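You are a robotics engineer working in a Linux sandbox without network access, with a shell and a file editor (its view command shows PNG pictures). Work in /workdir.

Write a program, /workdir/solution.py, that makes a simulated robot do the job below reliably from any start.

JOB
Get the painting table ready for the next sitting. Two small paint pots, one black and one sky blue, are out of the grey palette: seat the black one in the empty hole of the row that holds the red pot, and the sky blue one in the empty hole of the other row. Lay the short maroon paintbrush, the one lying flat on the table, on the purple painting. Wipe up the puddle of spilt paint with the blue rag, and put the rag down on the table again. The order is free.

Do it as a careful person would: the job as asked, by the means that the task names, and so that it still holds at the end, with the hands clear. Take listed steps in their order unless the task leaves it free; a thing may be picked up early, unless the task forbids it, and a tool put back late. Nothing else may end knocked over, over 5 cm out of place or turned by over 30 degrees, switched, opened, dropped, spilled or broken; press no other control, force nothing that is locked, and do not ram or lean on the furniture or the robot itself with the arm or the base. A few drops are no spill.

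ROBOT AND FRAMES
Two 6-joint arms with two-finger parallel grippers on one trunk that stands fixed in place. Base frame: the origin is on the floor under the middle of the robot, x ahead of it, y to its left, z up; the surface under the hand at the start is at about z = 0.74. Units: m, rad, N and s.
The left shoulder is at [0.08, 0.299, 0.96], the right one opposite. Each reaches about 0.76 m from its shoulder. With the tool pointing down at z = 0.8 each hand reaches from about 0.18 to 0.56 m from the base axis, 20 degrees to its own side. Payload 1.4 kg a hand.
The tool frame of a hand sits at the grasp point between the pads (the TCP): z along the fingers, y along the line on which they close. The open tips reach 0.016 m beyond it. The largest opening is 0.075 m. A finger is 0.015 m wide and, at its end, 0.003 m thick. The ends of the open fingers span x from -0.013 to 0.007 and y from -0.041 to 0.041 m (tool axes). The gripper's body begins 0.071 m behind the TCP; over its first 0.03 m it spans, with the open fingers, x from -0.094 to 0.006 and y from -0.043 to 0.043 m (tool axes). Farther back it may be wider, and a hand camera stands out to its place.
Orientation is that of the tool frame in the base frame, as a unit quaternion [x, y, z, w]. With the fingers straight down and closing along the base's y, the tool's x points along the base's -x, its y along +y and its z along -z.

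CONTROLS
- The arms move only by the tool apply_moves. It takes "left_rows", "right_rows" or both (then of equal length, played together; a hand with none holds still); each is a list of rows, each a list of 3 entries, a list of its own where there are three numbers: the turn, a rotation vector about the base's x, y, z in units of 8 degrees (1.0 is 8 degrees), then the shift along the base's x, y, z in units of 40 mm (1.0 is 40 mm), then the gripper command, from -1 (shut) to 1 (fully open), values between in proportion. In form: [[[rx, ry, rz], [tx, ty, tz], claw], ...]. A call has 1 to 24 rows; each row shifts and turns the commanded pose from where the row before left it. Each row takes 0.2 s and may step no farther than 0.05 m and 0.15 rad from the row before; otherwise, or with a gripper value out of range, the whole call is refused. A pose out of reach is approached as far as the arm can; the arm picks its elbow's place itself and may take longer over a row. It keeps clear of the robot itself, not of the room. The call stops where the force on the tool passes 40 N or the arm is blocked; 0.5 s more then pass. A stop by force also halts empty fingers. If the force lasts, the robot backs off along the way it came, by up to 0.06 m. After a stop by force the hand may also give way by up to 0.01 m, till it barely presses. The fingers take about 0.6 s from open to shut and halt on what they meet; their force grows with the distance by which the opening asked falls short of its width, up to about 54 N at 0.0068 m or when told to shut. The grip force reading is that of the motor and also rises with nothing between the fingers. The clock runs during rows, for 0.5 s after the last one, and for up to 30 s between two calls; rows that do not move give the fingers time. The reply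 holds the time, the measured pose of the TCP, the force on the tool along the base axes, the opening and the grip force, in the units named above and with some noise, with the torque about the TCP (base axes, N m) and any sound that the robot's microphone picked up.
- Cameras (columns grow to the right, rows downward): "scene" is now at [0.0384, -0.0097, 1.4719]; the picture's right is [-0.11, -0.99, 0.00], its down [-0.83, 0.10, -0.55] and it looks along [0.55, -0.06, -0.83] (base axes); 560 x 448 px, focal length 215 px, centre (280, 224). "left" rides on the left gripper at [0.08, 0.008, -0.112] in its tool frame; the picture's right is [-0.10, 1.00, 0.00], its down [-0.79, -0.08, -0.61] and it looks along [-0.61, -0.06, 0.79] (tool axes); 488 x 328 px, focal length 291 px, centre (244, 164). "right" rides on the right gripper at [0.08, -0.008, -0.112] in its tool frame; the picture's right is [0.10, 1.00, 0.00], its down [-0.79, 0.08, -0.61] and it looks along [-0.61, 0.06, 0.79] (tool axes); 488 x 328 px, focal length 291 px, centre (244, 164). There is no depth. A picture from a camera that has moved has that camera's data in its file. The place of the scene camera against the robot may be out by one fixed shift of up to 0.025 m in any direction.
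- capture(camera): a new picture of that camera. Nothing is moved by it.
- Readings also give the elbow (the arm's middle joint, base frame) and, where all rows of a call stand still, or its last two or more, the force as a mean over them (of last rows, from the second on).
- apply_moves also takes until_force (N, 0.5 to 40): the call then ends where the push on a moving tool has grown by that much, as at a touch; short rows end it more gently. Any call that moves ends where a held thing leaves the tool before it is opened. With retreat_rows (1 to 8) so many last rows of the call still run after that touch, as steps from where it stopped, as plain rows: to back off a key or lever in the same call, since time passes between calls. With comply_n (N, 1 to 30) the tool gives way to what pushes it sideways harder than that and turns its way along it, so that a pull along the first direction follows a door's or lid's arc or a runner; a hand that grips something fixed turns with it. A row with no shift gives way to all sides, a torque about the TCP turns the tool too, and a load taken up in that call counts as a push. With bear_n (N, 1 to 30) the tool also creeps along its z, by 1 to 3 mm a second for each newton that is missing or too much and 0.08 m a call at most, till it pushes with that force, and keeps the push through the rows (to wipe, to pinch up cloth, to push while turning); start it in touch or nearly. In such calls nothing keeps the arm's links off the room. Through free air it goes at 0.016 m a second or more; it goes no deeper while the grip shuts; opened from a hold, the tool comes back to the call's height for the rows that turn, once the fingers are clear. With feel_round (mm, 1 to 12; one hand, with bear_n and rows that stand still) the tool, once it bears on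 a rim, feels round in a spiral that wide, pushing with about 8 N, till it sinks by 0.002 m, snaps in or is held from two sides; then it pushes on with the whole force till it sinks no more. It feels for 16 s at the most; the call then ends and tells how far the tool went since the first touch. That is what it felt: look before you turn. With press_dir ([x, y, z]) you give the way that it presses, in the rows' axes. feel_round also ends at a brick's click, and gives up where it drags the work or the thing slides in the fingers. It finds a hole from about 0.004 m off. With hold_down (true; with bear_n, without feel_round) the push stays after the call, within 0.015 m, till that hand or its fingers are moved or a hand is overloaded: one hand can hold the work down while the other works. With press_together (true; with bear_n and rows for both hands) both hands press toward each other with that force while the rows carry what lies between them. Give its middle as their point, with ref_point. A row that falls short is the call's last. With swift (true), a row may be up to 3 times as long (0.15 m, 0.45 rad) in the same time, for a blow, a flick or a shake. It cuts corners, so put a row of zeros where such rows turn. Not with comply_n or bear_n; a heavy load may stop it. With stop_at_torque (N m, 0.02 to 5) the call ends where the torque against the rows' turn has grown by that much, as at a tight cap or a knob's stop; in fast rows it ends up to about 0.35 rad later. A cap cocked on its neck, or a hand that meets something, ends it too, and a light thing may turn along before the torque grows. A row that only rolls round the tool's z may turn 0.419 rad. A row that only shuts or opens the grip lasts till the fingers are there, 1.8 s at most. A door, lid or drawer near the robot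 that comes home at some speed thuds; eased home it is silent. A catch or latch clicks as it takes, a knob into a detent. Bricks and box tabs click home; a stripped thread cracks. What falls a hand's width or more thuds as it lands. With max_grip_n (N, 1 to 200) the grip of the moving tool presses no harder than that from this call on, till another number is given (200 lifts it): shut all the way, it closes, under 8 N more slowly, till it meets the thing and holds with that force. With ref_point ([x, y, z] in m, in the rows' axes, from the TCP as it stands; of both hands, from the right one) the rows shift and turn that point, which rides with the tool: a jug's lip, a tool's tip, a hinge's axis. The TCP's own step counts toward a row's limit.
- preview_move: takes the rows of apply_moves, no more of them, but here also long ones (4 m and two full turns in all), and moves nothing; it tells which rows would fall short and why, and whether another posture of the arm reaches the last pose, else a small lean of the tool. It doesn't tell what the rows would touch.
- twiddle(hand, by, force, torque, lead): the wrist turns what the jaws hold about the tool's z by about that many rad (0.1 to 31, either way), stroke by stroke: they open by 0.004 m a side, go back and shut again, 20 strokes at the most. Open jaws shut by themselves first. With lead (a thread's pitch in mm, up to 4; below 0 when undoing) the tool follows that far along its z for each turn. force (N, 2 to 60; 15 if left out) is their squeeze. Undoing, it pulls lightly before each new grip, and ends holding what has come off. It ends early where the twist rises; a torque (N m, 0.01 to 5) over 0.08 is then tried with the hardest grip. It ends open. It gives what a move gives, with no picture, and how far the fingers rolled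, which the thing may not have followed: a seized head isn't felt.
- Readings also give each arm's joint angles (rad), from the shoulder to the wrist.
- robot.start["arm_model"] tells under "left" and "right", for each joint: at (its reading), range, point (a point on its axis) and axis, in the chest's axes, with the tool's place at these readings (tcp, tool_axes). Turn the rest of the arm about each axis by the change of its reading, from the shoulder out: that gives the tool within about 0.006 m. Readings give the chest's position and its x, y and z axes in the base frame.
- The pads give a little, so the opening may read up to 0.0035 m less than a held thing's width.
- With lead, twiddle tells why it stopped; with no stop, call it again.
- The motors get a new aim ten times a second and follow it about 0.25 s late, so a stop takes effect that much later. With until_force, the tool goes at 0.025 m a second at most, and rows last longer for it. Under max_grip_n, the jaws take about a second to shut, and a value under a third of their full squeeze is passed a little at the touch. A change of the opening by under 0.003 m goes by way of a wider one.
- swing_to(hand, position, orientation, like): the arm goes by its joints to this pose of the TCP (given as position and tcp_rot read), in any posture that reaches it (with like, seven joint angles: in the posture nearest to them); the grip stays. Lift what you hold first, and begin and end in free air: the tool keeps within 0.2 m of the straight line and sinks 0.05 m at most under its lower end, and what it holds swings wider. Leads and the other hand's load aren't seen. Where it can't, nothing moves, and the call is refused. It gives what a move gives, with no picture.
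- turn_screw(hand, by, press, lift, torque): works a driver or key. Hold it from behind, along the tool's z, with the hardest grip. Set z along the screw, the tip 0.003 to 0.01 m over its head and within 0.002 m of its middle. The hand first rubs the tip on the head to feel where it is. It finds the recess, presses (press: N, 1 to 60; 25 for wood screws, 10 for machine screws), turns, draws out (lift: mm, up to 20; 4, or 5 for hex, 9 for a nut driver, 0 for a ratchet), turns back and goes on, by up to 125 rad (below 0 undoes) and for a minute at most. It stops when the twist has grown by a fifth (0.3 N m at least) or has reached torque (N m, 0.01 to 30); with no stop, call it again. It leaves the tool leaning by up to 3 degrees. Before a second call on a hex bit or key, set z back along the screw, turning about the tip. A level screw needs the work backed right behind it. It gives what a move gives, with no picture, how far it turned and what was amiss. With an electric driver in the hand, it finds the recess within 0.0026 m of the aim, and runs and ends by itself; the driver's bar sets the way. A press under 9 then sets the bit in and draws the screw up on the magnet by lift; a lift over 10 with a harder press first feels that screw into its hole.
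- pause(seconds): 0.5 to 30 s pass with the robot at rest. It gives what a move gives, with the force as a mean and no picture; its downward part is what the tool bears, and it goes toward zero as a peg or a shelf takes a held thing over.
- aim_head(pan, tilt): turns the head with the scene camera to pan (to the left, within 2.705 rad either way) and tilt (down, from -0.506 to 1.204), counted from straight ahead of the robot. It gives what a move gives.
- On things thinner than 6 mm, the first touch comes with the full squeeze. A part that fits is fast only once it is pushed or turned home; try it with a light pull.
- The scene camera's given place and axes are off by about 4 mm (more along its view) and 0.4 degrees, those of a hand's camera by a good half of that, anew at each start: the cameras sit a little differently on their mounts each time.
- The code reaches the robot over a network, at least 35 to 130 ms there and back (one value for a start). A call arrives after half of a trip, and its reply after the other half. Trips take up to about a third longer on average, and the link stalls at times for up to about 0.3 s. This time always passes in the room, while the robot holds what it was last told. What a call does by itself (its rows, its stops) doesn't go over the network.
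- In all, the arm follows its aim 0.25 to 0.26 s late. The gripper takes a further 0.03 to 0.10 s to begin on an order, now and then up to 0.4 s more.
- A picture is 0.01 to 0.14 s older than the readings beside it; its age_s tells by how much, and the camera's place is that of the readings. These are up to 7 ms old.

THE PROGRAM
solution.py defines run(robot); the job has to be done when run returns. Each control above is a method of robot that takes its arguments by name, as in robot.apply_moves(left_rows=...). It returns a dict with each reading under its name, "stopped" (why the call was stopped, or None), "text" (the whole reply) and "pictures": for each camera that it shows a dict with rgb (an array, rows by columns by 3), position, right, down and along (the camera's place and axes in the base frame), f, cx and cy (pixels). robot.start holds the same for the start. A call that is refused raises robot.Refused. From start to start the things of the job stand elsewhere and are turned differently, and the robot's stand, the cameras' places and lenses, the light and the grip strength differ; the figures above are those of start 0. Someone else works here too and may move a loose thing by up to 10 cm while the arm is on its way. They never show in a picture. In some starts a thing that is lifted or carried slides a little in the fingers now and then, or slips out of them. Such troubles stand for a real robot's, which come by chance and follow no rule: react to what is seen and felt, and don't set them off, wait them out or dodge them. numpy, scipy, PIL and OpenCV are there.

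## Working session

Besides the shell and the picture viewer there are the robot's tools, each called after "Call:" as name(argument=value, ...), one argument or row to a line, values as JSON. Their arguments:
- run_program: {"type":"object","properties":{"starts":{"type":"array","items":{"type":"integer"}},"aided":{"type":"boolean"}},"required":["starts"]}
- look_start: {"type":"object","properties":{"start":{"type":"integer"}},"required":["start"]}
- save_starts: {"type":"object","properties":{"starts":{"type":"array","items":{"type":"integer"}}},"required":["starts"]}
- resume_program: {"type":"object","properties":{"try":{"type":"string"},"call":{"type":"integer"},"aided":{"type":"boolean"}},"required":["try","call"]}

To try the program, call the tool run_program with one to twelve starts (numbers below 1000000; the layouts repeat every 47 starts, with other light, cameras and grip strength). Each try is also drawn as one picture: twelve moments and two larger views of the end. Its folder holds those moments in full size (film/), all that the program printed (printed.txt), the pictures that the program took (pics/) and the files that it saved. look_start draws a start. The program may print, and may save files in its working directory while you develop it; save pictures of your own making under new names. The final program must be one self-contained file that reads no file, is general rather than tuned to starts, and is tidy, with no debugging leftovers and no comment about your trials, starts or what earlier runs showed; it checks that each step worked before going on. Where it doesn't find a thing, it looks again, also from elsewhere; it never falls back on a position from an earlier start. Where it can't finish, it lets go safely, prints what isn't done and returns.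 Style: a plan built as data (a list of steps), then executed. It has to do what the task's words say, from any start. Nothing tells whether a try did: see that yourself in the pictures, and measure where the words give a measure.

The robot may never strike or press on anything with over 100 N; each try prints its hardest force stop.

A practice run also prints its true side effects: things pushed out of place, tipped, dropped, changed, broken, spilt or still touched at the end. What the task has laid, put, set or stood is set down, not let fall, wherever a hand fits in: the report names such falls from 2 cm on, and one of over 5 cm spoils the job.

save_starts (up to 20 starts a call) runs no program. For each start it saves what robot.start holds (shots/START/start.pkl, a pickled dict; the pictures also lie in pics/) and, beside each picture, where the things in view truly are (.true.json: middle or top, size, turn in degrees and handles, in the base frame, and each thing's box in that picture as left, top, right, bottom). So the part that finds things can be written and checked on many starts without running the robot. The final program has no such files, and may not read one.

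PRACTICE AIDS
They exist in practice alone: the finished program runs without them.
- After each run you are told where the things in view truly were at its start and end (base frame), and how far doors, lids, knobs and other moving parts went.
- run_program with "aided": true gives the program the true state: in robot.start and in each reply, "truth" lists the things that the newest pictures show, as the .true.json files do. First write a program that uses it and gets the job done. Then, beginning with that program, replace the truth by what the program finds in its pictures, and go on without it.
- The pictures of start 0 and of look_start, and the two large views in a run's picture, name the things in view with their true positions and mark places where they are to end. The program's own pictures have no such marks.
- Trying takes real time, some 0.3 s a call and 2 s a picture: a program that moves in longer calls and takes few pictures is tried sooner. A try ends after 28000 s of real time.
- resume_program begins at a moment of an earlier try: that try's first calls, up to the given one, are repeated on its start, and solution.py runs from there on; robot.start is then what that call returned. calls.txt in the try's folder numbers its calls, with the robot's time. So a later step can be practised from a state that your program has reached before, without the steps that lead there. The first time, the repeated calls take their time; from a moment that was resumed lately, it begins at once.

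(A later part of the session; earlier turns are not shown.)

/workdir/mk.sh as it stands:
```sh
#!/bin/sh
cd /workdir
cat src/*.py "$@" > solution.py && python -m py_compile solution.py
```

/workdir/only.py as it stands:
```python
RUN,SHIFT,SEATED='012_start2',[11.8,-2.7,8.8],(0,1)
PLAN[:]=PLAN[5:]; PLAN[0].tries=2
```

```bash
cd /workdir && cat src/f_plan.py src/z_run.py dbg.py
```

```text
# ---------------------------------------------------------------- choosing grasps

RIM_IN_HAND = np.array([0.001, 0.0, 0.008])
BRUSH_IN_HAND = np.array([0.001, 0.0, 0.011])
POT_OPENING, BRUSH_OPENING, RAG_OPENING = 0.058, 0.032, 0.052
PINCH_HEIGHT = 0.017
AWKWARD = 2.4


def finger_room(position, axes, opening, obstacles):
    """The least level distance between the ends of the fingers and the obstacle points."""
    ends = np.array([(x, side * (opening / 2 + 0.002), z) for side in (-1, 1) for x, z in ((0.006, 0.016), (-0.004, 0.007))])
    gaps = flat(position + ends @ axes.T)[:, None] - flat(obstacles)
    return np.linalg.norm(gaps, axis=-1).min(initial=1.0)


def cheapest(options):
    return min(options, key=lambda option: option[0], default=None)


def tightness(chain, position, axes):
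    """A cost for working near the limits of the arm; infinite beyond them."""
    if not chain.can_work_at(position, axes, 0.08):
        return math.inf
    return 0.5 * (not chain.can_work_at(position, axes, 0.17)) + 0.15 * (not chain.can_work_at(position, axes, 0.28))


def pot_grasp(chain, rim, tilt, opening, obstacles):
    """The cost and the axes of the hand that best suit a pot's rim at that place."""
    options = []
    for skew in np.arange(-1.6, 1.61, 0.1):
        axes = tool_axes(heading_of(rim - chain.base) + skew, tilt)
        position = rim - axes @ RIM_IN_HAND
        cost = tightness(chain, position, axes) + 0.3 * abs(skew) + 0.8 * abs(tilt)
        if cost < math.inf:
            cost += 80 * max(0.012 - finger_room(position, axes, opening, obstacles), 0)
        options.append((cost, axes))
    return cheapest(options)


def plan_pot_move(arms, rim, obstacles, goal, goal_obstacles):
    """The cost, the arm, and its axes for picking a pot up and for setting it down at the goal, with one tilt."""
    plans = []
    for arm, tilt in itertools.product(arms, np.arange(-6, 13) * 0.07):
        place_cost, place_axes = pot_grasp(arm.chain, goal, tilt, 2 * POT_RIM, goal_obstacles)
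        pick_cost, pick_axes = pot_grasp(arm.chain, rim, tilt, POT_OPENING, obstacles)
        plans.append((pick_cost + place_cost, arm, pick_axes, place_axes))
    return cheapest(plans)


@dataclass
class BrushGrasp:
    """How the hand holds the brush: its heading along it, its tilt and lean, and how far ahead the middle is."""
    arm: Arm
    heading: float
    tilt: float
    lean: float
    ahead: float

    def pose(self, middle, heading, lean):
        axes = tool_axes(heading, self.tilt, lean)
        return middle - self.ahead * towards(heading) - axes @ BRUSH_IN_HAND, axes


def plan_laying(grasp, painting):
    """The cost and the hand's pose that lay the brush well inside the painting's edges; or None."""
    grid = np.array([(x, y, 0) for x in np.arange(-0.16, 0.161, 0.01) for y in np.arange(-0.13, 0.131, 0.01)])
    middles = at_height(painting.middle, PAINTING_TOP + BRUSH_THICKNESS / 2) + grid @ about("z", painting.heading).T
    chain, options = grasp.arm.chain, []
    for heading in painting.heading + np.arange(24) * math.pi / 12:
        half = towards(heading) * BRUSH_LENGTH / 2
        margins = np.minimum(painting.margin(middles + half), painting.margin(middles - half))
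        margins = np.minimum(margins + 0.01, painting.margin(middles))
        costs = 12 * np.maximum(0.07 - margins, 0) + 60 * np.maximum(0.025 - margins, 0)
        for lean in (0.0, 0.3, -0.3, 0.55, -0.55, 0.72, -0.72):
            positions, axes = grasp.pose(middles, heading, lean)
            allowed = chain.reaches(positions, axes, 0.1) & (painting.margin(middles) > 0.01)
            if allowed.any():
                best = np.argmin(np.where(allowed, costs, np.inf))
                turning = abs(wrapped(heading - grasp.heading))
                options.append((costs[best] + 0.8 * abs(lean) + 0.05 * turning, positions[best], axes))
    return cheapest(options)


def plan_brush_move(arms, brush, obstacles, painting):
    """The grasp from which the brush can be laid best, or None."""
    grasps = []
    for arm, flip, tilt, lean, ahead in itertools.product(arms, (0, math.pi), (0.0, 0.25, 0.5, 0.7, -0.25),
                                                          (0.0, 0.25, -0.25), (0.0, 0.03, 0.055, -0.03, -0.055)):
        grasp = BrushGrasp(arm, brush.heading + flip, tilt, lean, ahead)
        position, axes = grasp.pose(brush.middle, grasp.heading, lean)
        cost = tightness(arm.chain, position, axes) + 0.6 * abs(tilt) + 2 * abs(lean) + 10 * abs(ahead)
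        if cost < math.inf:
            grasps.append((cost + 80 * max(0.012 - finger_room(position, axes, BRUSH_OPENING, obstacles), 0), grasp))
    best_cost, best = math.inf, None
    for cost, grasp in sorted(grasps, key=lambda option: option[0]):
        laying = plan_laying(grasp, painting) if cost < best_cost else None
        if laying and cost + laying[0] < best_cost:
            best_cost, best = cost + laying[0], grasp
    return best


def spiral_over(spill):
    """A path that widens from the middle of the spill's main part; each turn meets what the one before pushed out."""
    some = spill[::len(spill) // 200 + 1]
    close = np.linalg.norm(some[:, None] - some, axis=-1) < 0.08
    part = some[close[np.argmax(close.sum(axis=1))]]
    radius = np.clip(0.85 * np.linalg.norm(part - part.mean(axis=0), axis=1).max(), 0.03, 0.06)
    radii = np.minimum(np.arange(0, radius + 0.011, 0.01 / 16), radius)
    return at_height(part.mean(axis=0), PINCH_HEIGHT) + radii[:, None] * np.resize(circle(16), (len(radii), 3))


def plan_wiping(chain, spill):
    """The cost, the hand's axes and its path, which is drawn in toward its middle where the arm falls short."""
    path = spiral_over(spill)
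    outward = unit(flat(path[0] - chain.base))
    options = [(math.inf, None, None)]
    for tilt, shift in itertools.product(np.arange(-4, 9) * 0.1, (0.0, 0.025, -0.025, 0.05, -0.05)):
        axes = tool_axes(heading_of(outward), tilt)
        choices = np.linspace(path, np.broadcast_to(path[0] + shift * outward, path.shape), 12)
        allowed = chain.reaches(choices, axes, 0.08) & chain.reaches(choices + LIFT * UP, axes, 0.08)
        if allowed[-1].all():
            reached = choices[allowed.argmax(axis=0), np.arange(len(path))]
            options.append((0.8 * abs(tilt) + 12 * np.linalg.norm(reached - path, axis=1).max(), axes, reached))
    return cheapest(options)


def plan_look(chain, point):
    """The hand's pose from which its camera sees a wide piece of the table round a point, most nearly from above."""
    for tilt in np.arange(-4, 7) * 0.1:
        axes = tool_axes(heading_of(point - chain.base), tilt)
        position = point - axes @ (HAND_CAMERA + 0.36 * np.array([-0.5, 0, 0.87]))
        if chain.reaches(position, axes, 0.1):
            return position, axes
    raise Trouble("the hand finds no place to look from")


def plan_pinch(arm, top, rag):
    """The cost and the hand's pose for pinching the rag as far inside its edges as the arm reaches with ease."""
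    depths = ndimage.distance_transform_edt(rag) * top.step
    spots = at_height((0, 0), PINCH_HEIGHT) + flat(top.points[depths > 0.016])
    if not len(spots):
        return math.inf, None, None
    heading, options = heading_of(spots.mean(axis=0) - arm.chain.base), []
    costs = 25 * np.maximum(0.05 - depths[depths > 0.016], 0) + 3 * np.linalg.norm(spots - spots.mean(axis=0), axis=1)
    for tilt, spare in itertools.product(np.arange(-3, 10) * 0.095, (0.2, 0.08)):
        axes = tool_axes(heading, tilt)
        allowed = arm.chain.reaches(spots, axes, spare) & arm.chain.reaches(spots + 0.05 * UP, axes, spare)
        totals = np.where(allowed, costs + 0.8 * abs(tilt) - 2 * spare, np.inf)
        options.append((totals.min(), spots[np.argmin(totals)], axes))
    return cheapest(options)


# ---------------------------------------------------------------- the plan

@dataclass
class Step:
    name: str
    do: object
    is_done: object
    arguments: tuple = ()
    tries: int = 6


PLAN = [
    Step("match the cameras on the palette", match_cameras, lambda job: job.cameras_matched, tries=2),
    Step("mark the puddle's outline", mark_puddle, lambda job: job.puddle is not None, tries=1),
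    Step("seat the black pot in the red pot's row", seat_pot, pot_is_seated, (BLACK, RED_ROW)),
    Step("seat the sky blue pot in the other row", seat_pot, pot_is_seated, (SKY_BLUE, OTHER_ROW)),
    Step("lay the brush on the painting", lay_brush, brush_is_laid),
    Step("wipe up the puddle and put the rag down", wipe_puddle, puddle_is_gone, tries=5),
]


def guarded(job, name, action):
    """Runs an action; where it goes wrong, says so and frees the hands. Returns its result, or None."""
    try:
        return action()
    except (Trouble, job.robot.Refused) as trouble:
        print(f"{name}: {trouble}")
    for arm in job.arms:
        for _ in range(3):
            try:
                arm.let_go()
                break
            except (Trouble, job.robot.Refused) as trouble:
                print(f"letting go: {trouble}")
    return None


def run(robot):
    job = Job(robot)
    tries = {step.name: step.tries for step in PLAN}

    def open_steps():
        return (step for step in PLAN if not guarded(job, step.name, lambda: step.is_done(job, *step.arguments)))

    while step := next((step for step in open_steps() if tries[step.name]), None):
        tries[step.name] -= 1
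        guarded(job, step.name, lambda: step.do(job, *step.arguments))
        if not all(arm.parked for arm in job.arms):
            job.latest = None
    undone = [step.name for step in open_steps()]
    for arm in job.arms:
        guarded(job, "clear the hands", arm.park)
    print("Not done: " + "; ".join(undone) if undone else "The painting table is ready.")

# ---- debugging wrapper
import pickle, os, time, traceback
np.set_printoptions(suppress=True,linewidth=200)
LOG=[]; TR=open('trace.txt','w'); CLOCK=[0]; NP=[0]; NC=[0]
def note(*a): print('%5.1f c%d'%(CLOCK[0],NC[0]),*a,file=TR,flush=True)
def mm(v): return '['+' '.join('%.1f'%x for x in np.asarray(v)*1e3)+']'
def dg(v): return '['+' '.join('%.1f'%x for x in np.degrees(v))+']'
class Spy:
    def __init__(s,robot): s.robot=robot; s.start=robot.start; s.Refused=robot.Refused
    def __getattr__(s,name):
        f=getattr(s.robot,name)
        def call(**kw):
            r=f(**kw); d=dict(r); NC[0]+=1; CLOCK[0]=d.get('clock',CLOCK[0])
            if name=='capture': NP[0]+=1
            if d.get('stopped'): note('STOPPED',d['stopped'])
            if 'sound' in d or 'thud' in d['text']: note('SOUND',d.get('sound') or d['text'][-150:])
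            LOG.append(('shot' if name=='capture' else 'move',d)); return r
        return call
def dump(): pickle.dump(LOG,open('log.pkl','wb'))
def thing(r,name):
    for t in r['truth']:
        if t['name']==name: return t
def overlay(view,pixels,tag,col=(0,255,0)):
    if not hasattr(view,'im'): view.im=[cv2.resize(view.rgb.astype(np.uint8),None,fx=2,fy=2,interpolation=cv2.INTER_CUBIC),NP[0]-1]
    for x in np.clip(pixels,-999,9999): cv2.circle(view.im[0],tuple((x*2-.5).round().astype(int).tolist()),1,col,-1)
    cv2.imwrite('ov_%03d.jpg'%view.im[1],view.im[0][::-1,::-1,::-1] if view.rgb.shape[0]<400 else view.im[0][...,::-1])
def wrap_fn(name,after,owner=None):
    f=getattr(owner,name) if owner else globals()[name]
    def g(*a,**k):
        r=f(*a,**k); after(r,*a,**k); return r
    if owner: setattr(owner,name,g)
    else: globals()[name]=g
def _pal(r,view,palette,pivot,start,reach):
    note(' p%d palette'%(NP[0]-1),None if r is None else dg(r[:3])+mm(r[3:]),'%d %d %d'%view.info)
    overlay(view,np.zeros((0,2)) if r is None else palette_outline(view.corrected(r,pivot),palette)[0],'')
def _pot(r,view,paint,near,*a):
    note(' p%d pot'%(NP[0]-1),None if r is None else mm(r[0])+dg(r[1][:2,2]),'%.2f %d %d'%view.info)
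    overlay(view,cup_outline(view,near,POT_RIM)[0] if r is None else cup_outline(view,r[0],POT_RIM,0,r[1])[0],'',(255,0,0) if r is None else (255,255,0))
def _held(r,h,v):
    note('   held',mm(h.rim),dg(h.axes[:,2]),'%d %d'%v.info,'tcp',mm(h.arm.position)); p,R=h.arm.pose
    overlay(v,cup_outline(v,p+R@h.rim,POT_RIM,POT_HEIGHT,R@h.axes)[0],'',(255,255,0))
def _bar(b): return None if b is None else '%s h%.2f L%.0f'%(mm(b.middle),b.heading,b.size[0]*1e3)
def _brush(r,v,b,grip):
    note(' p%d brush'%(NP[0]-1),_bar(r),'%.2f'%v.info[0],_bar(v.info[1]))
    overlay(v,v.project(np.linspace(*(r or b).ends(),20)),'',(255,255,0) if r else (255,0,0))
def _top(top,masks,name):
    im=np.ascontiguousarray((np.nan_to_num(top.tone)*200).clip(0,255).astype(np.uint8)); k=max(1,480//len(im)); im=cv2.resize(im,None,fx=k,fy=k,interpolation=cv2.INTER_CUBIC)
    for m,c in zip(masks,((0,255,0),(255,255,0))): cv2.drawContours(im,cv2.findContours(cv2.resize(m.astype(np.uint8),None,fx=k,fy=k,interpolation=0),cv2.RETR_LIST,1)[0],-1,c,1)
    cv2.imwrite('%s_%03d.png'%(name,NP[0]-1),im.transpose(1,0,2)[::-1,::-1,::-1])
def _left(r,job,arm): note(' p%d paint left'%(NP[0]-1),len(r)); _top(arm.info[0],arm.info[1:],'left')
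wrap_fn('locate_palette',_pal); wrap_fn('locate_pot',_pot); wrap_fn('locate_brush',_brush); wrap_fn('paint_left',_left)
wrap_fn('pinch_rag',lambda arm,job:_top(arm.info[0],arm.info[1:],'rag'))
wrap_fn('settle',lambda r,a,p,*x:note('settle',mm(p),'err',mm(a.position-p),'lag',mm(a.position-a.aim[0])),Arm)
wrap_fn('touch_down',lambda r,a,p,**k:note('touch',mm(p),'err',mm(a.position-p),'lag',mm(a.position-a.aim[0]),'f',a.support),Arm)
wrap_fn('stroke',lambda r,a,c:note('stroke',len(c),mm(c[-1]),'err',mm(a.position-c[-1]),'w',a.opening,'f',a.support),Arm)
wrap_fn('grip',lambda r,a,o,*x:note('grip',a.side,'%.3f'%o,'->',a.opening,a.readings[a.side+'_finger_force'],mm(a.position)),Arm)
wrap_fn('see',_held,HeldPot)
wrap_fn('match_cameras',lambda r,j:note('shift',mm(j.camera_shift)))
def _eul(R): h,l,t=Rotation.from_matrix(R@about('y',-math.pi)).as_euler('ZXY'); return 'h%.2f t%.2f l%.2f'%(h,-t,l)
wrap_fn('plan_pot_move',lambda r,arms,rim,o,goal,*a:note('PLAN pot',mm(rim),mm(goal),'%.2f'%r[0],r[1].side,_eul(r[2]),_eul(r[3])))
wrap_fn('plan_brush_move',lambda g,arms,b,o,pa:note('PLAN brush',_bar(b),'on',_bar(pa),g and (g.arm.side,round(g.heading,2),g.tilt,g.lean,g.ahead)))
wrap_fn('plan_pinch',lambda r,arm,*a:r[0]<9 and note('PLAN pinch',arm.side,'%.2f'%r[0],mm(r[1]),_eul(r[2])))
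wrap_fn('plan_wiping',lambda r,c,sp:r[0]<9 and note('PLAN wipe %.2f'%r[0],_eul(r[1]),len(sp),mm(sp.mean(0))))
def _laid(r,j): s=j.survey; note('laid?',r,_bar(s.brush),'%.2f'%s.top.score,s.brush and s.painting and mm(s.painting.margin(s.brush.ends())))
wrap_fn('brush_is_laid',_laid)
for _s in PLAN:
    _s.do=globals()[_s.do.__name__]; _s.is_done=globals().get(_s.is_done.__name__,_s.is_done)
_print=print
def print(*a,**k):
    if 'file' not in k: _print('%5.1f c%d'%(CLOCK[0],NC[0]),'PRINT',*a,file=TR,flush=True)
    _print(*a,**k)
_run=run
def run(robot):
    try: _run(Spy(robot))
    finally: dump()
wrap_fn('camera_offset',lambda r,*a:note('   camoff',None if r is None else mm(r)) if NP[0]<3 else 0)
```

```bash
cd /workdir && cat src/g_job.py
```

```text
# ---------------------------------------------------------------- keeping track of the table

class Survey:
    """What one picture shows of the job's things; each is None where it is not found."""

    def __init__(self, job, view, overview=None):
        self.job, self.view, self.overview = job, view, overview or self
        self.pots = {}

    @cached_property
    def top(self):
        return work_area(self.view, 0.0025, BRUSH_THICKNESS / 2)

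    @cached_property
    def palette(self):
        palette, job = find_palette(self.view), self.job
        if palette:
            job.holes = job.holes or {row: hole_in_row(palette, row)[0] for row in (RED_ROW, OTHER_ROW)}
            palette.empty = tuple(cell for row, cell in job.holes.items() if row not in job.seated)
        return palette

    @cached_property
    def painting(self):
        return find_painting(work_area(self.view, 0.003, PAINTING_TOP))

    @cached_property
    def rag(self):
        mask = rag_mask(self.top)
        return (self.top, mask) if mask.sum() * self.top.step ** 2 > 0.004 else None

    def open_table(self, top):
        """The table within reach, without the palette and the rag."""
        free = top.table & np.any([top.near(arm.chain.base, 0.74) for arm in self.job.arms], axis=0)
        if self.overview.palette:
            free &= ~self.overview.palette.covers(top.points, 0.0)
        return free & ~grown(rag_mask(top), 0.008 / top.step)

    def bare_table(self, top):
        """The open table without the painting."""
        painting = self.overview.painting
        return self.open_table(top) & (painting is None or painting.margin(top.points) < -0.006)

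    @cached_property
    def brush(self):
        top = self.top
        part = (find_brush(top, self.open_table(top), 0.31)
                or find_brush(top, self.bare_table(top) & ~broad_things(top, 0.005), 0.17))
        return part and whole_brush(top, part)

    @cached_property
    def puddle(self):
        return find_puddle(self.top, self.bare_table(self.top))

    def pot(self, paint):
        """The middle of the rim of a pot that is not yet seated: on the table, or else by the empty holes."""
        if paint not in self.pots:
            top, palette = work_area(self.view, 0.002, POT_HEIGHT), self.overview.palette
            score, rim = find_pot(top, paint, self.bare_table(top) & ~broad_things(top, 0.012))
            if score < paint.sure and palette:
                top = TopView(self.view, palette.middle, 0.2, 0.002, SEATED_RIM + 0.005)
                by_holes = np.any([top.near(palette.cell(cell), 0.045) for cell in self.job.holes.values()], axis=0)
                taken = np.any([top.near(palette.cell(i), 0.015) for i in range(len(CELLS)) if i not in palette.empty], axis=0)
                score, rim = max((score, rim), find_pot(top, paint, by_holes & ~taken), key=lambda found: found[0])
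            self.pots[paint] = rim if score > 0.82 * paint.sure else None
        return self.pots[paint]

    def obstacles(self, but):
        """Points on the outlines of what stands on the table, but for one thing."""
        paints = [paint for paint, row in ((BLACK, RED_ROW), (SKY_BLUE, OTHER_ROW)) if row not in self.job.seated]
        parts = [rim + POT_RIM * circle(24) for rim in map(self.pot, set(paints) - {but}) if rim is not None]
        if self.palette:
            parts.append(self.top.points[self.palette.covers(self.top.points, 0.003)][::3])
        if self.brush and but != "brush":
            parts.append(np.linspace(*self.brush.ends(), 40))
        if self.rag:
            parts.append(self.top.points[self.rag[1]][::5])
        return np.concatenate(parts + [np.zeros((0, 3))])


class Job:
    """The robot, and what it has learnt about the table so far."""

    def __init__(self, robot):
        self.robot, self.readings = robot, dict(robot.start)
        self.arms = [Arm(robot, side, self.readings) for side in ("left", "right")]
        self.camera_shift, self.cameras_matched = np.zeros(3), False
        self.holes, self.seated = {}, set()
        self.puddle, self.spill = None, None
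        self.latest = None

    def look_round(self, pan, tilt):
        for arm in self.arms:
            arm.park()
        self.readings.update(self.robot.aim_head(pan=pan, tilt=tilt))
        return scene_view(self.robot.capture(camera="scene")["pictures"]["scene"], self.camera_shift, self.arms)

    @property
    def survey(self):
        """The scene camera's view of the table since the arms last worked on it."""
        if self.latest is None:
            self.latest = Survey(self, self.look_round(0.0, 1.0))
        return self.latest

    def surveys(self):
        """The overview, and then views from elsewhere: with the head turned, and from the hands."""
        yield self.survey
        for pan, tilt in ((0.5, 1.15), (-0.5, 1.15)):
            yield Survey(self, self.look_round(pan, tilt), self.survey)
        top = self.survey.top
        for arm, (x, inward, tilt) in itertools.product(self.arms, ((0.4, 0.5, 0.1), (0.24, 0.7, -0.3), (0.24, 0.0, -0.3))):
            position = at_height((x, arm.chain.base[1] * (1 - inward)), 0.2)
            if (top.table & top.near(position, 0.03)).any():
                arm.set_fingers(MAX_OPENING)
                arm.leave_park(position, tool_axes(0.0, tilt))
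                view = arm.look()
                arm.park()
                yield Survey(self, view, self.survey)

    def find(self, name, seek):
        for survey in self.surveys():
            if seek(survey) is not None:
                return seek(survey)
        raise Trouble(f"{name} is not to be seen")

    def nearest_arm(self, point):
        return min(self.arms, key=lambda arm: length(flat(point - arm.chain.base)))


def match_cameras(job):
    """Sees the palette with a hand's camera too, and so learns how far the scene camera's place is out."""
    palette, scene = job.find("the palette", lambda survey: survey.palette), job.survey.view
    holes = np.mean([palette.cell(cell) for cell in job.holes.values()], axis=0)
    arm = job.nearest_arm(holes)
    out = flat(holes - arm.chain.base)
    arm.set_fingers(MAX_OPENING)
    arm.leave_park(at_height(holes - unit(out) * max(length(out) - 0.52, 0.03), 0.11), tool_axes(heading_of(out), 0.4))
    values = locate_palette(arm.look(), palette, arm.position, np.zeros(6), 0.06)
    if values is None:
        raise Trouble("the hand's camera does not show the palette where the scene camera did")
    start = np.r_[0, 0, 0, -flat(values[3:])]
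    palette.middle = palette.middle + start[3:]
    values, _, _ = fit_edges(edge_image(scene), lambda v: palette_outline(scene.corrected(v, palette.middle), palette),
                             start, np.array([0.002, 0.002, 0.03, 0.015, 0.015, 0.015]), (2, 2, 1.5, 1.5))
    job.camera_shift, job.cameras_matched = job.camera_shift + values[3:], True


# ---------------------------------------------------------------- the pots

@dataclass
class HeldPot:
    """A pot in a hand: the middle of its rim and its axes in the tool frame."""
    arm: Arm
    rim: np.ndarray
    axes: np.ndarray

    def see(self, view):
        """Measures the pot anew, since it may have slid or swung between the fingers, and hides it in the view."""
        position, hand = self.arm.pose

        def moved(values):
            return self.rim + [values[0], 0, values[1]], about("y", values[2]) @ self.axes

        def outline(values):
            rim, axes = moved(values)
            return cup_outline(view, position + hand @ rim, POT_RIM, POT_HEIGHT, hand @ axes, 96)

        values, in_sight, on_edge = fit_edges(edge_image(view), outline, np.zeros(3), np.array([0.002, 0.002, 0.06]),
                                              (10, 7, 5, 3, 2, 2))
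        view.info = (in_sight.sum(), on_edge.sum())
        if on_edge.sum() > 0.75 * in_sight.sum():
            self.rim, self.axes = moved(values)
        body = [self.rim + (radius * circle(12) - depth * UP) @ self.axes.T
                for radius, depth in ((POT_RIM, 0), (POT_FOOT, POT_HEIGHT))]
        view.hide_hull(position + np.concatenate(body) @ hand.T, 3)

    @property
    def foot(self):
        return self.rim - POT_HEIGHT * self.axes[:, 2]


def pick_pot(arm, paint, rim, axes):
    """Closes in on a pot by the hand's camera and grips it across its rim."""
    back = unit(UP - axes[:, 2])
    arm.set_fingers(POT_OPENING)
    arm.leave_park(rim - axes @ RIM_IN_HAND + 0.06 * back, axes)
    for reach, gap in ((0.05, 0.018), (0.015, 0.0), (0.012, 0.0), (0.012, 0.0), (0.012, 0.0), (0.012, None)):
        fit = locate_pot(arm.look(), paint, rim, reach)
        if fit is None:
            raise Trouble("the pot is no longer where it was seen")
        (rim, pot_axes), (position, hand) = fit, arm.pose
        target = rim - hand @ RIM_IN_HAND
        miss = (target - position) @ hand
        if (abs(miss) < [0.0032, 0.005, 0.0027]).all() and target[2] - position[2] < 0.0018:
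            break
        if gap is None and length(miss) > 0.005 or not arm.chain.reaches(target, axes):
            raise Trouble("the fingers do not get round the pot")
        if gap:
            arm.glide(arm.aim[0] + flat(target + 0.05 * back - position))
        if gap is not None:
            arm.settle(target + gap * back, 0.0018, 2)
    arm.close_on("the pot", 0.03, 0.042, 20)
    held = HeldPot(arm, (rim - position) @ hand * [1, 0, 1], hand.T @ pot_axes)
    arm.rise(LIFT)
    held.see(arm.look())
    return held


def lower_into_hole(held, palette, cell, axes):
    """Steers the pot's foot into a hole by the hand's camera; returns the last correction of that camera."""
    arm, values = held.arm, np.zeros(6)

    def mouth(reach):
        """Where the TCP would read with the foot in the middle of the hole's mouth."""
        if arm.opening < 0.03:
            raise Trouble("the pot has slipped out of the fingers")
        view = arm.look()
        held.see(view)
        found = locate_palette(view, palette, arm.position, values, reach)
        if found is None:
            raise Trouble("the palette is not where it was seen")
        values[:] = found
        position = palette.cell(cell) - values[3:] - turn(values[:3]) @ arm.pose[1] @ held.foot
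        if not arm.chain.reaches(position, axes):
            raise Trouble("the hole is out of this grasp's reach")
        return position

    arm.carry(palette.cell(cell) - axes @ held.foot + 0.022 * UP, axes)
    target = mouth(0.12)
    if length(flat(target - arm.position)) > 0.012:
        arm.settle(target + 0.02 * UP, 0.004, 1)
        target = mouth(0.024)
    for _ in range(3):
        for height in (0.009, 0.005, 0.005, 0.005):
            arm.settle(target + height * UP, 0.0013, 2)
            target = mouth(0.008)
            if length(flat(target - arm.position)) < 0.002 and arm.position[2] < target[2] + 0.008:
                break
        arm.touch_down(target - 0.0025 * UP, past=0)
        target = mouth(0.008)
        if length(flat(target - arm.position)) < 0.0035 and arm.position[2] < target[2] + 0.002:
            return values
        arm.rise(0.014 + arm.slack / 2)
    raise Trouble("the pot does not go into its hole")


def press_home(arm, paint, palette, cell, values):
    """Looks at the pot in its hole, and presses on the high side of its rim for as long as it sits askew."""
    palette.empty = tuple(other for other in palette.empty if other != cell)
    seat, vantage = palette.cell(cell, SEATED_RIM), arm.aim[0]
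    for _ in range(3):
        view = arm.look()
        values = locate_palette(view, palette, arm.position, values, 0.024)
        fit = values is not None and locate_pot(view.corrected(values, arm.position), paint, seat, 0.025, 0.15)
        if not fit or length(flat(fit[0] - seat)) > 0.01:
            raise Trouble("the pot is not in its hole")
        rim, axes = fit
        if length(rim - seat) < 0.004 and axes[2, 2] > math.cos(0.14):
            return
        high = rim + 0.9 * POT_RIM * unit(UP - axes[2, 2] * axes[:, 2])
        target = high - values[3:] - turn(values[:3]) @ arm.pose[1] @ [0.001, 0, 0.0145]
        arm.grip(0, 5)
        arm.settle(target + 0.008 * UP, 0.0015, 3)
        arm.touch_down(target)
        arm.rise(0.02)
        arm.set_fingers(POT_OPENING)
        arm.glide(vantage, GENTLE)
    raise Trouble("the pot sits askew")


def seat_pot(job, paint, row):
    palette = job.find("the palette", lambda survey: survey.palette)
    rim = job.find("the pot", lambda survey: survey.pot(paint))
    cell = job.holes[row]
    goal = palette.cell(cell, SEATED_RIM + 0.007)
    neighbours = np.concatenate([palette.cell(i) + POT_RIM * circle(24) for i in range(len(CELLS)) if i != cell])
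    on_palette = palette.covers(rim, 0.0)
    obstacles = neighbours if on_palette else job.survey.obstacles(paint)
    cost, arm, pick_axes, seat_axes = plan_pot_move(job.arms, rim, obstacles, goal, neighbours)
    if cost > AWKWARD and not on_palette and bring_pot_nearer(job, paint, rim, goal):
        return
    if cost == math.inf:
        raise Trouble("the pot or its hole is out of reach")
    vantage = goal + 0.035 * UP + 0.015 * unit(flat(seat_axes[:, 0]))
    if length(flat(rim - goal)) < 0.009:
        values = np.zeros(6)
        arm.set_fingers(POT_OPENING)
        arm.leave_park(vantage, seat_axes)
    else:
        values = lower_into_hole(pick_pot(arm, paint, rim, pick_axes), palette, cell, seat_axes)
        arm.release(2 * POT_RIM + 0.007)
        arm.set_fingers(POT_OPENING)
        arm.glide(vantage - values[3:], GENTLE)
    press_home(arm, paint, palette, cell, values)
    job.seated.add(row)


def pot_is_seated(job, paint, row):
    """Whether the hand's camera has seen it seated, and the overview does not show its hole empty again."""
    palette = job.survey.palette
    if row in job.seated and palette and hole_in_row(palette, row)[1] < 0.09 and job.survey.pot(paint) is not None:
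        job.seated.discard(row)
        job.latest = None
    return row in job.seated


def bring_pot_nearer(job, paint, rim, hole):
    """Moves a pot that no good grasp takes straight to its hole to a free place; tells whether there was one."""
    survey, base = job.survey, job.nearest_arm(hole).chain.base
    top, obstacles = survey.top, survey.obstacles(paint)
    free = survey.bare_table(top) & is_table(np.nan_to_num(top.tone)) & (warmth(top) < 0.015)
    free = grown(grown(grown(free, 2), -2), -0.04 / top.step) & top.near(base, 0.45) & (top.points[..., 0] > 0.31)
    spots = top.points[::8, ::8][free[::8, ::8]]
    for spot in sorted(spots, key=lambda spot: length(spot - rim))[:8]:
        cost, arm, pick_axes, place_axes = plan_pot_move(job.arms, rim, obstacles, at_height(spot, POT_HEIGHT), obstacles)
        if cost < math.inf and length(spot - rim) > 0.03:
            pick_pot(arm, paint, rim, pick_axes)
            arm.set_down(at_height(spot, arm.taken_from[0][2] - TABLE_Z), place_axes)
            arm.release(POT_OPENING)
            return True
    return False


# ---------------------------------------------------------------- the brush

def pick_brush(grasp, brush):
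    """Lines the fingers up with the brush by the hand's camera and grips it at the table's level."""
    arm = grasp.arm
    position, axes = grasp.pose(brush.middle, grasp.heading, grasp.lean)
    arm.set_fingers(MAX_OPENING)
    arm.leave_park(position + 0.06 * UP, axes)
    for gap in (0.025, 0.009):
        brush = locate_brush(arm.look(), brush, position + axes @ BRUSH_IN_HAND)
        if brush is None:
            raise Trouble("the brush is no longer where it was seen")
        grasp.heading += wrapped(2 * (brush.heading - grasp.heading)) / 2
        position, axes = grasp.pose(brush.middle, grasp.heading, grasp.lean)
        if not arm.chain.reaches(position, axes):
            raise Trouble("the brush is out of this grasp's reach")
        arm.set_fingers(BRUSH_OPENING if gap < 0.02 else POT_OPENING)
        arm.carry(position + gap * UP + arm.aim[0] - arm.position, axes, 2 * GENTLE)
    arm.touch_down(position)
    arm.ease()
    arm.close_on("the brush", 0.002, 0.013, 20)
    arm.rise(LIFT)


def lay_brush(job):
    painting = job.find("the painting", lambda survey: survey.painting)
    brush = job.find("the brush", lambda survey: survey.brush)
    grasp = plan_brush_move(job.arms, brush, job.survey.obstacles("brush"), painting)
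    if grasp is None:
        raise Trouble("no grasp takes the brush to the painting")
    pick_brush(grasp, brush)
    laying = plan_laying(grasp, painting)
    if laying is None:
        raise Trouble("the painting is out of this grasp's reach")
    grasp.arm.set_down(*laying[1:])
    grasp.arm.release(0.022)


def brush_is_laid(job):
    painting, brush = job.survey.painting, job.survey.brush
    return bool(painting and brush and painting.margin(brush.ends()).min() > -0.005)


# ---------------------------------------------------------------- the puddle

FEW_DROPS = 60  # square millimetres


def mark_puddle(job):
    """Notes the puddle's whole extent, which may be harder to see later."""
    job.puddle = job.spill = job.find("the puddle", lambda survey: survey.puddle)


def pinch_rag(job):
    """Pinches up a fold of the rag with an arm that also reaches the spill; returns the arm."""
    top, rag = job.find("the rag", lambda survey: survey.rag)
    plans = [(*plan_pinch(arm, top, rag), arm) for arm in job.arms]
    cost, position, axes, arm = cheapest((cost + plan_wiping(rest[-1].chain, job.spill)[0], *rest) for cost, *rest in plans)
    if cost == math.inf:
        raise Trouble("no arm reaches both the rag and the puddle")
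    arm.set_fingers(RAG_OPENING)
    arm.leave_park(position + 0.05 * UP, axes)
    close = TopView(arm.look(), position, 0.15, 0.002, 0.01)
    under = close.near(position, 0.015) & close.seen
    arm.info = (close, rag_mask(close), under)
    if (under & ~rag_mask(close)).sum() > 0.35 * under.sum():
        raise Trouble("the rag is no longer where it was seen")
    arm.settle(position + 0.012 * UP, 0.003, 1)
    arm.touch_down(position)
    arm.close_on("the rag", 0.0015, 0.025, 200)
    return arm


def paint_left(job, arm):
    """The places round where the puddle lay at which the hand's camera still shows paint, one to a square millimetre."""
    middle, overview = at_height(job.puddle.mean(axis=0), 0), job.survey
    arm.set_fingers(MAX_OPENING)
    arm.glide(arm.chain.above(arm.aim[0]), FAST * 0.7)
    arm.carry(*plan_look(arm.chain, middle), FAST * 0.7)
    top = TopView(arm.look(), middle, 0.19, 0.001)
    table = grown(overview.bare_table(overview.top) | overview.top.near(middle, 0.07), -0.008 / overview.top.step)
    zone = (sample(table.astype(np.float32), overview.top.pixel(top.points)) > 0.5) & top.near(middle, 0.19)
    drops = find_drops(top) & zone & ~grown(hull_of(rag_mask(top)), 3)
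    arm.info = (top, drops, zone)
    return top.points[drops]


def wipe_puddle(job):
    if job.puddle is None:
        mark_puddle(job)
    arm = pinch_rag(job)
    place, (_, axes, path) = arm.taken_from, plan_wiping(arm.chain, job.spill)
    arm.rise(LIFT)
    arm.carry(path[0] + LIFT * UP, axes, GENTLE)
    arm.glide(path[0] + 0.006 * UP, GENTLE)
    arm.touch_down(path[0])
    arm.ease()
    arm.stroke(flat(path) + arm.aim[0][2] * UP)
    arm.set_down(*place)
    arm.release(RAG_OPENING)
    job.spill = paint_left(job, arm)


def puddle_is_gone(job):
    return job.spill is not None and len(job.spill) < FEW_DROPS
```

Call:
resume_program(
  try="012_start2",
  call=113,
  aided=true,
)

```text
start 2: the program ran to its end; ended at 270 s after 46 calls; force stops 0; side effects: none; picture: runs/013_start2/film.png
truly, at the start (base frame, m): black paint pot middle [0.25, 0.329, 0.748], turned -107.0 degrees; near right palette socket top [0.541, 0.311, 0.743], turned 180.0 degrees; sky blue paint pot middle [0.339, 0.095, 0.748], turned -106.0 degrees; far right palette socket top [0.54, 0.269, 0.743], turned 180.0 degrees; short maroon paintbrush middle [0.293, -0.056, 0.744], turned -165.0 degrees; painted canvas panel middle [0.682, -0.104, 0.742], turned 9.0 degrees; paint rag middle [0.517, 0.479, 0.749]; painting table top [0.569, 0.265, 0.74], turned 180.0 degrees; grey paint pot middle [0.583, 0.31, 0.751], turned -32.0 degrees; mauve paint pot middle [0.582, 0.268, 0.751], turned 5.0 degrees; red paint pot middle [0.625, 0.309, 0.751], turned -69.0 degrees; pink paint pot middle [0.624, 0.267, 0.751], turned -32.0 degrees; paint palette middle [0.646, 0.288, 0.748], turned 179.0 degrees; rinse bowl middle [0.641, 0.413, 0.766], turned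 -145.0 degrees; coral paint pot middle [0.667, 0.308, 0.751], turned 5.0 degrees; ice blue paint pot middle [0.666, 0.266, 0.751], turned 116.0 degrees
truly, at the end (base frame, m): black paint pot middle [0.541, 0.311, 0.751], turned -135.0 degrees; near right palette socket top [0.541, 0.311, 0.743], turned 180.0 degrees; sky blue paint pot middle [0.54, 0.269, 0.751], turned -115.0 degrees; far right palette socket top [0.54, 0.269, 0.743], turned 180.0 degrees; short maroon paintbrush middle [0.625, -0.131, 0.748], turned -81.0 degrees; painted canvas panel middle [0.68, -0.105, 0.742], turned 9.0 degrees; paint rag middle [0.52, 0.48, 0.749]; painting table top [0.569, 0.265, 0.74], turned 180.0 degrees
The painting table is ready.
```

```bash
cd /workdir && cat runs/013_start2/trace.txt; ls runs/013_start2 runs/013_start2/pics; cat endv.py; python endv.py '013*'
```

```text
184.5 c2 PLAN pinch left -0.31 [493.8 466.3 757.0] h0.37 t-0.00 l0.00
184.5 c2 PLAN wipe 0.00 h0.28 t-0.00 l0.00 1602 [349.1 384.1 744.5]
191.8 c6    camoff None
193.3 c7 settle [493.8 466.3 769.0] err [0.0 -0.8 -1.0] lag [4.0 -0.7 6.5]
197.1 c12 touch [493.8 466.3 757.0] err [-0.5 -0.5 1.5] lag [1.3 -2.5 12.0] f 4.1
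199.2 c13 grip left 0.000 -> 0.0065 42.1 [495.7 466.5 759.4]
199.2 c13 PLAN wipe 0.00 h0.28 t-0.00 l0.00 1602 [349.1 384.1 744.5]
212.5 c22 touch [348.9 383.8 757.0] err [1.7 0.6 1.2] lag [6.5 0.7 10.2] f 6.4
246.2 c30 stroke 110 [370.8 330.9 754.5] err [-4.0 -1.2 4.3] w 0.0065 f 2.8
250.9 c33 settle [493.2 465.8 766.5] err [1.4 0.6 3.3] lag [3.8 -1.3 6.8]
254.6 c38 touch [493.2 465.8 758.5] err [0.0 0.1 1.1] lag [3.3 -0.9 11.6] f 2.1
257.6 c40 grip left 0.052 -> 0.0519 0.0 [492.8 465.1 760.7]
262.2 c44  p2 paint left 0
269.9 c46 PRINT The painting table is ready.
runs/013_start2:
calls.txt
film
film.png
left_002.png
log.pkl
pics
printed.txt
rag_001.png
solution.py
trace.txt

runs/013_start2/pics:
135_scene.json
135_scene.png
137_scene.json
137_scene.png
141_left.json
141_left.png
185_left.json
185_left.png
# sheet: first and last scene top views, and the close looks at the wiped place, for the given runs
from tools import *
import sys
ims=[]
for pat in sys.argv[1:]:
  for run in sorted(glob.glob(f'/workdir/runs/{pat}')):
    P=[x for x in pics(run) if x[1]=='scene']; T=truth(int(run.split('start')[1].split('_')[0])%47)['painting table']; a=np.radians(T['yaw']-180)
    c=np.array(T['top'][:2])+np.array([[np.cos(a),-np.sin(a)],[np.sin(a),np.cos(a)]])@[-.04,-.1]
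    for x in (P[0],P[-1]):
        g=(np.arange(520)-260)*.0017; u,v=np.meshgrid(-g,-g[60:-60]); X=np.stack([c[0]+np.cos(a)*v-np.sin(a)*u,c[1]+np.sin(a)*v+np.cos(a)*u,.745+0*u],-1)
        uv=proj(x[2],X).astype(np.float32)-.5; im=np.ascontiguousarray(cv2.remap(x[2]['rgb'],uv[...,0],uv[...,1],cv2.INTER_CUBIC)[...,::-1]); cv2.putText(im,run.split('/')[-1],(4,20),0,.6,(0,255,0),2); ims.append(im)
    f=sorted(glob.glob(run+'/left_*.png')); ims.append(cv2.resize(cv2.imread(f[-1]),(400,400)) if f else ims[-1]*0)
w=[np.concatenate(ims[i:i+3],1)[:,:1440] for i in range(0,len(ims),3)]
cv2.imwrite('tmp/a.png',grid(w,1))
```

View /workdir/runs/013_start2/film.png

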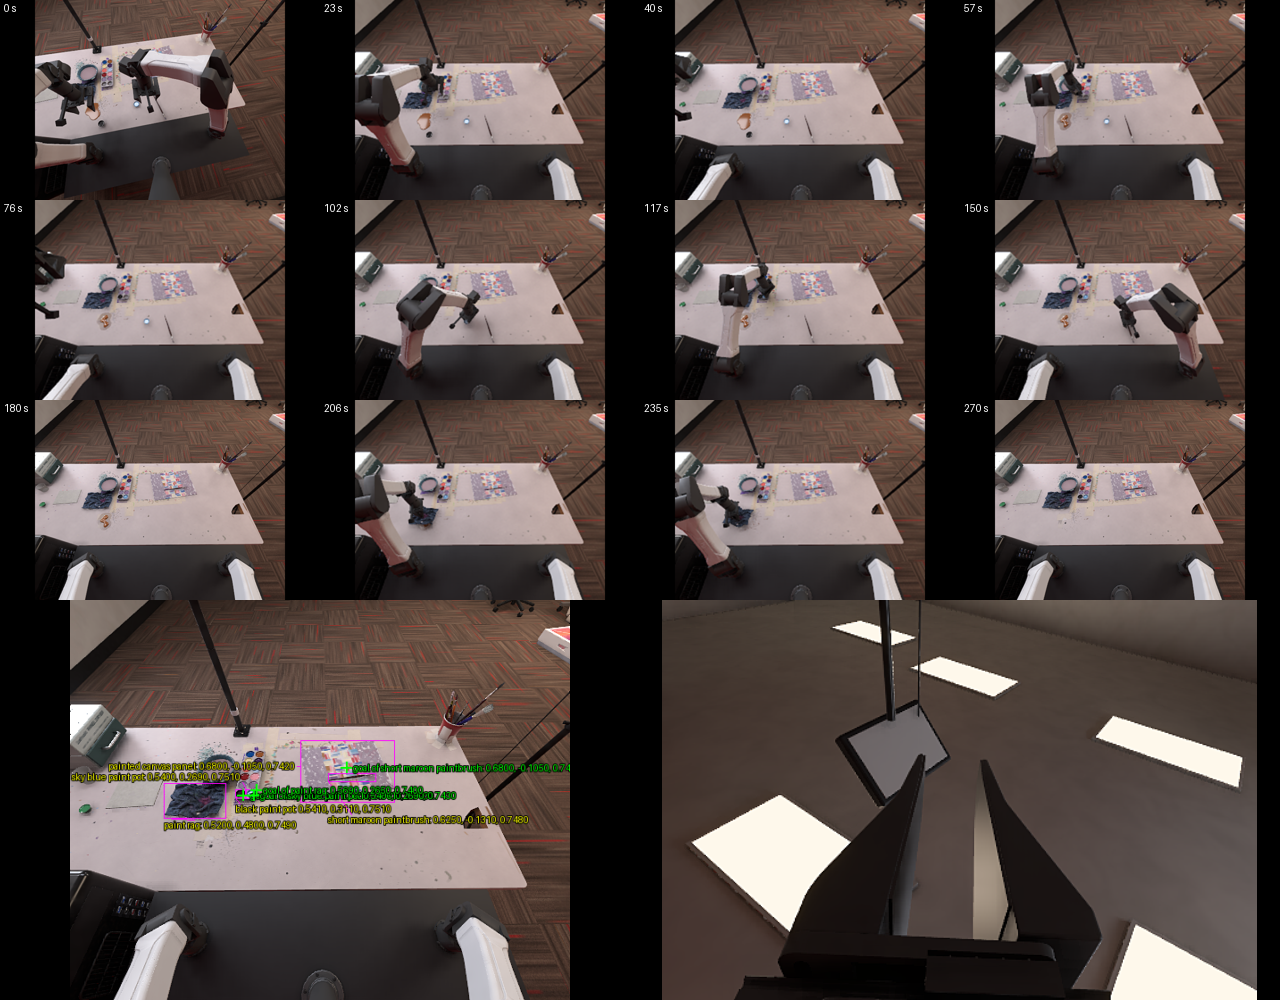

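View /workdir/tmp/a.png

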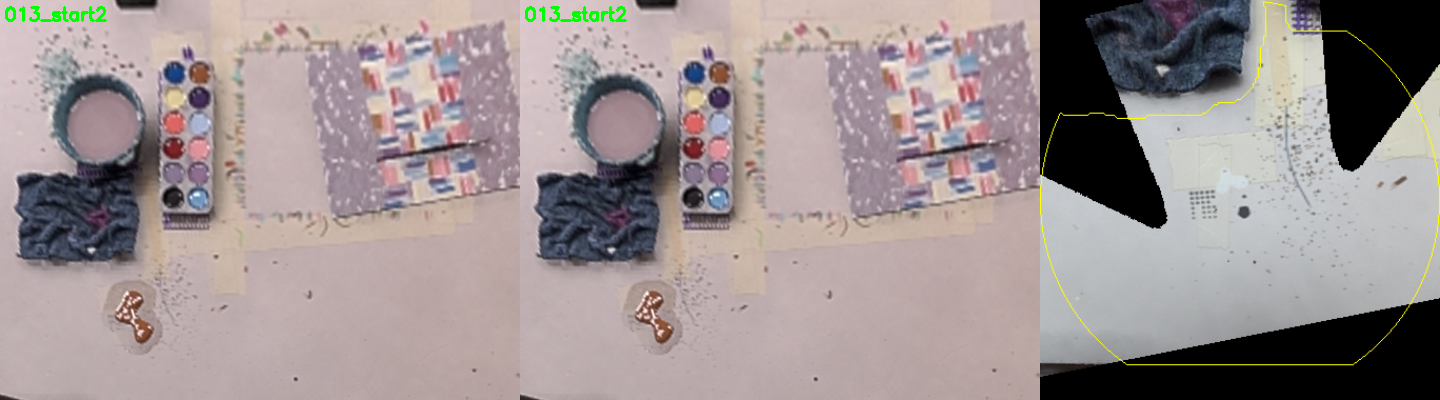

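View /workdir/runs/013_start2/pics/185_left.png

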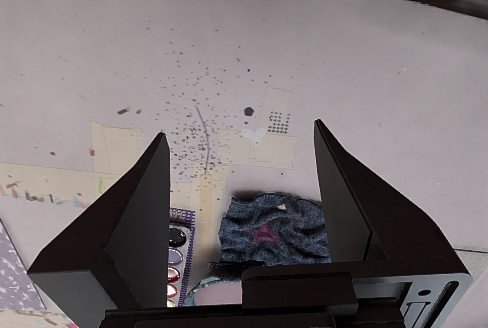

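```bash
cd /workdir && echo 'for _s in PLAN: _s.tries=min(_s.tries,3)' > only.py && ./mk.sh dbg.py only.py && python -c "import solution"
```

```text
(no output)
```

Call:
run_program(
  starts=[12,1],
  aided=true,
)

```text
start 12: the program ran to its end; ended at 330 s after 179 calls; force stops 0; side effects: spilled 4 ml or g; something was spilt; picture: runs/014_start12/film.png
truly, at the start (base frame, m): black paint pot middle [0.503, 0.009, 0.748], turned -31.0 degrees; near right palette socket top [0.638, -0.056, 0.743], turned 135.0 degrees; sky blue paint pot middle [0.406, -0.071, 0.748], turned -131.0 degrees; far right palette socket top [0.608, -0.085, 0.743], turned 135.0 degrees; short maroon paintbrush middle [0.553, -0.05, 0.744], turned 35.0 degrees; painted canvas panel middle [0.394, -0.405, 0.742], turned 135.0 degrees; paint rag middle [0.74, 0.08, 0.749]; painting table top [0.625, -0.109, 0.74], turned 135.0 degrees; tablet middle [0.571, 0.541, 1.034], turned 136.0 degrees; mauve paint pot middle [0.637, -0.116, 0.751], turned -40.0 degrees; pink paint pot middle [0.666, -0.146, 0.751], turned -77.0 degrees; grey paint pot middle [0.667, -0.087, 0.751], turned -77.0 degrees
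truly, at the end (base frame, m): black paint pot middle [0.632, -0.059, 0.757], turned -10.0 degrees; near right palette socket top [0.638, -0.056, 0.743], turned 135.0 degrees; far right palette socket top [0.608, -0.085, 0.743], turned 135.0 degrees; short maroon paintbrush middle [0.44, -0.439, 0.748], turned 30.0 degrees; painted canvas panel middle [0.393, -0.403, 0.742], turned 135.0 degrees; paint rag middle [0.74, 0.08, 0.749]; painting table top [0.625, -0.109, 0.74], turned 135.0 degrees; tablet middle [0.571, 0.541, 1.034], turned 136.0 degrees
seat the black pot in the red pot's row: the pot is no longer where it was seen
seat the black pot in the red pot's row: the pot is not in its hole
seat the black pot in the red pot's row: the pot is not in its hole
wipe up the puddle and put the rag down: the rag is no longer where it was seen
wipe up the puddle and put the rag down: the rag is no longer where it was seen
wipe up the puddle and put the rag down: the rag is no longer where it was seen
Not done: seat the black pot in the red pot's row; wipe up the puddle and put the rag down

start 1: the program ran to its end; ended at 464 s after 265 calls; force stops 0; side effects: none; picture: runs/014_start1/film.png
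truly, at the start (base frame, m): black paint pot middle [0.203, 0.373, 0.748], turned 90.0 degrees; near right palette socket top [0.491, 0.361, 0.743], turned 180.0 degrees; sky blue paint pot middle [0.304, 0.203, 0.748], turned -87.0 degrees; far right palette socket top [0.49, 0.319, 0.743], turned 180.0 degrees; short maroon paintbrush middle [0.251, 0.019, 0.744], turned -149.0 degrees; painted canvas panel middle [0.707, 0.033, 0.742], turned 133.0 degrees; paint rag middle [0.467, 0.529, 0.749]; painting table top [0.519, 0.315, 0.74], turned 180.0 degrees; grey paint pot middle [0.533, 0.36, 0.751], turned -32.0 degrees; mauve paint pot middle [0.532, 0.318, 0.751], turned 5.0 degrees; red paint pot middle [0.575, 0.359, 0.751], turned -69.0 degrees; rinse bowl middle [0.591, 0.463, 0.766], turned -145.0 degrees; pink paint pot middle [0.574, 0.317, 0.751], turned -32.0 degrees; paint palette middle [0.596, 0.338, 0.748], turned 179.0 degrees; coral paint pot middle [0.617, 0.358, 0.751], turned 5.0 degrees; ice blue paint pot middle [0.616, 0.316, 0.751], turned 116.0 degrees
truly, at the end (base frame, m): near right palette socket top [0.491, 0.361, 0.743], turned 180.0 degrees; sky blue paint pot middle [0.313, 0.208, 0.748], turned -88.0 degrees; far right palette socket top [0.49, 0.319, 0.743], turned 180.0 degrees; short maroon paintbrush middle [0.674, 0.004, 0.748], turned -93.0 degrees; painted canvas panel middle [0.706, 0.032, 0.742], turned 133.0 degrees; paint rag middle [0.468, 0.526, 0.748]; painting table top [0.519, 0.315, 0.74], turned 180.0 degrees
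seat the black pot in the red pot's row: the left arm was stopped: None
seat the black pot in the red pot's row: the left arm was stopped: None
seat the black pot in the red pot's row: the left arm was stopped: None
seat the sky blue pot in the other row: the palette is not where it was seen
seat the sky blue pot in the other row: the palette is not where it was seen
seat the sky blue pot in the other row: the palette is not where it was seen
Not done: seat the black pot in the red pot's row; seat the sky blue pot in the other row
```

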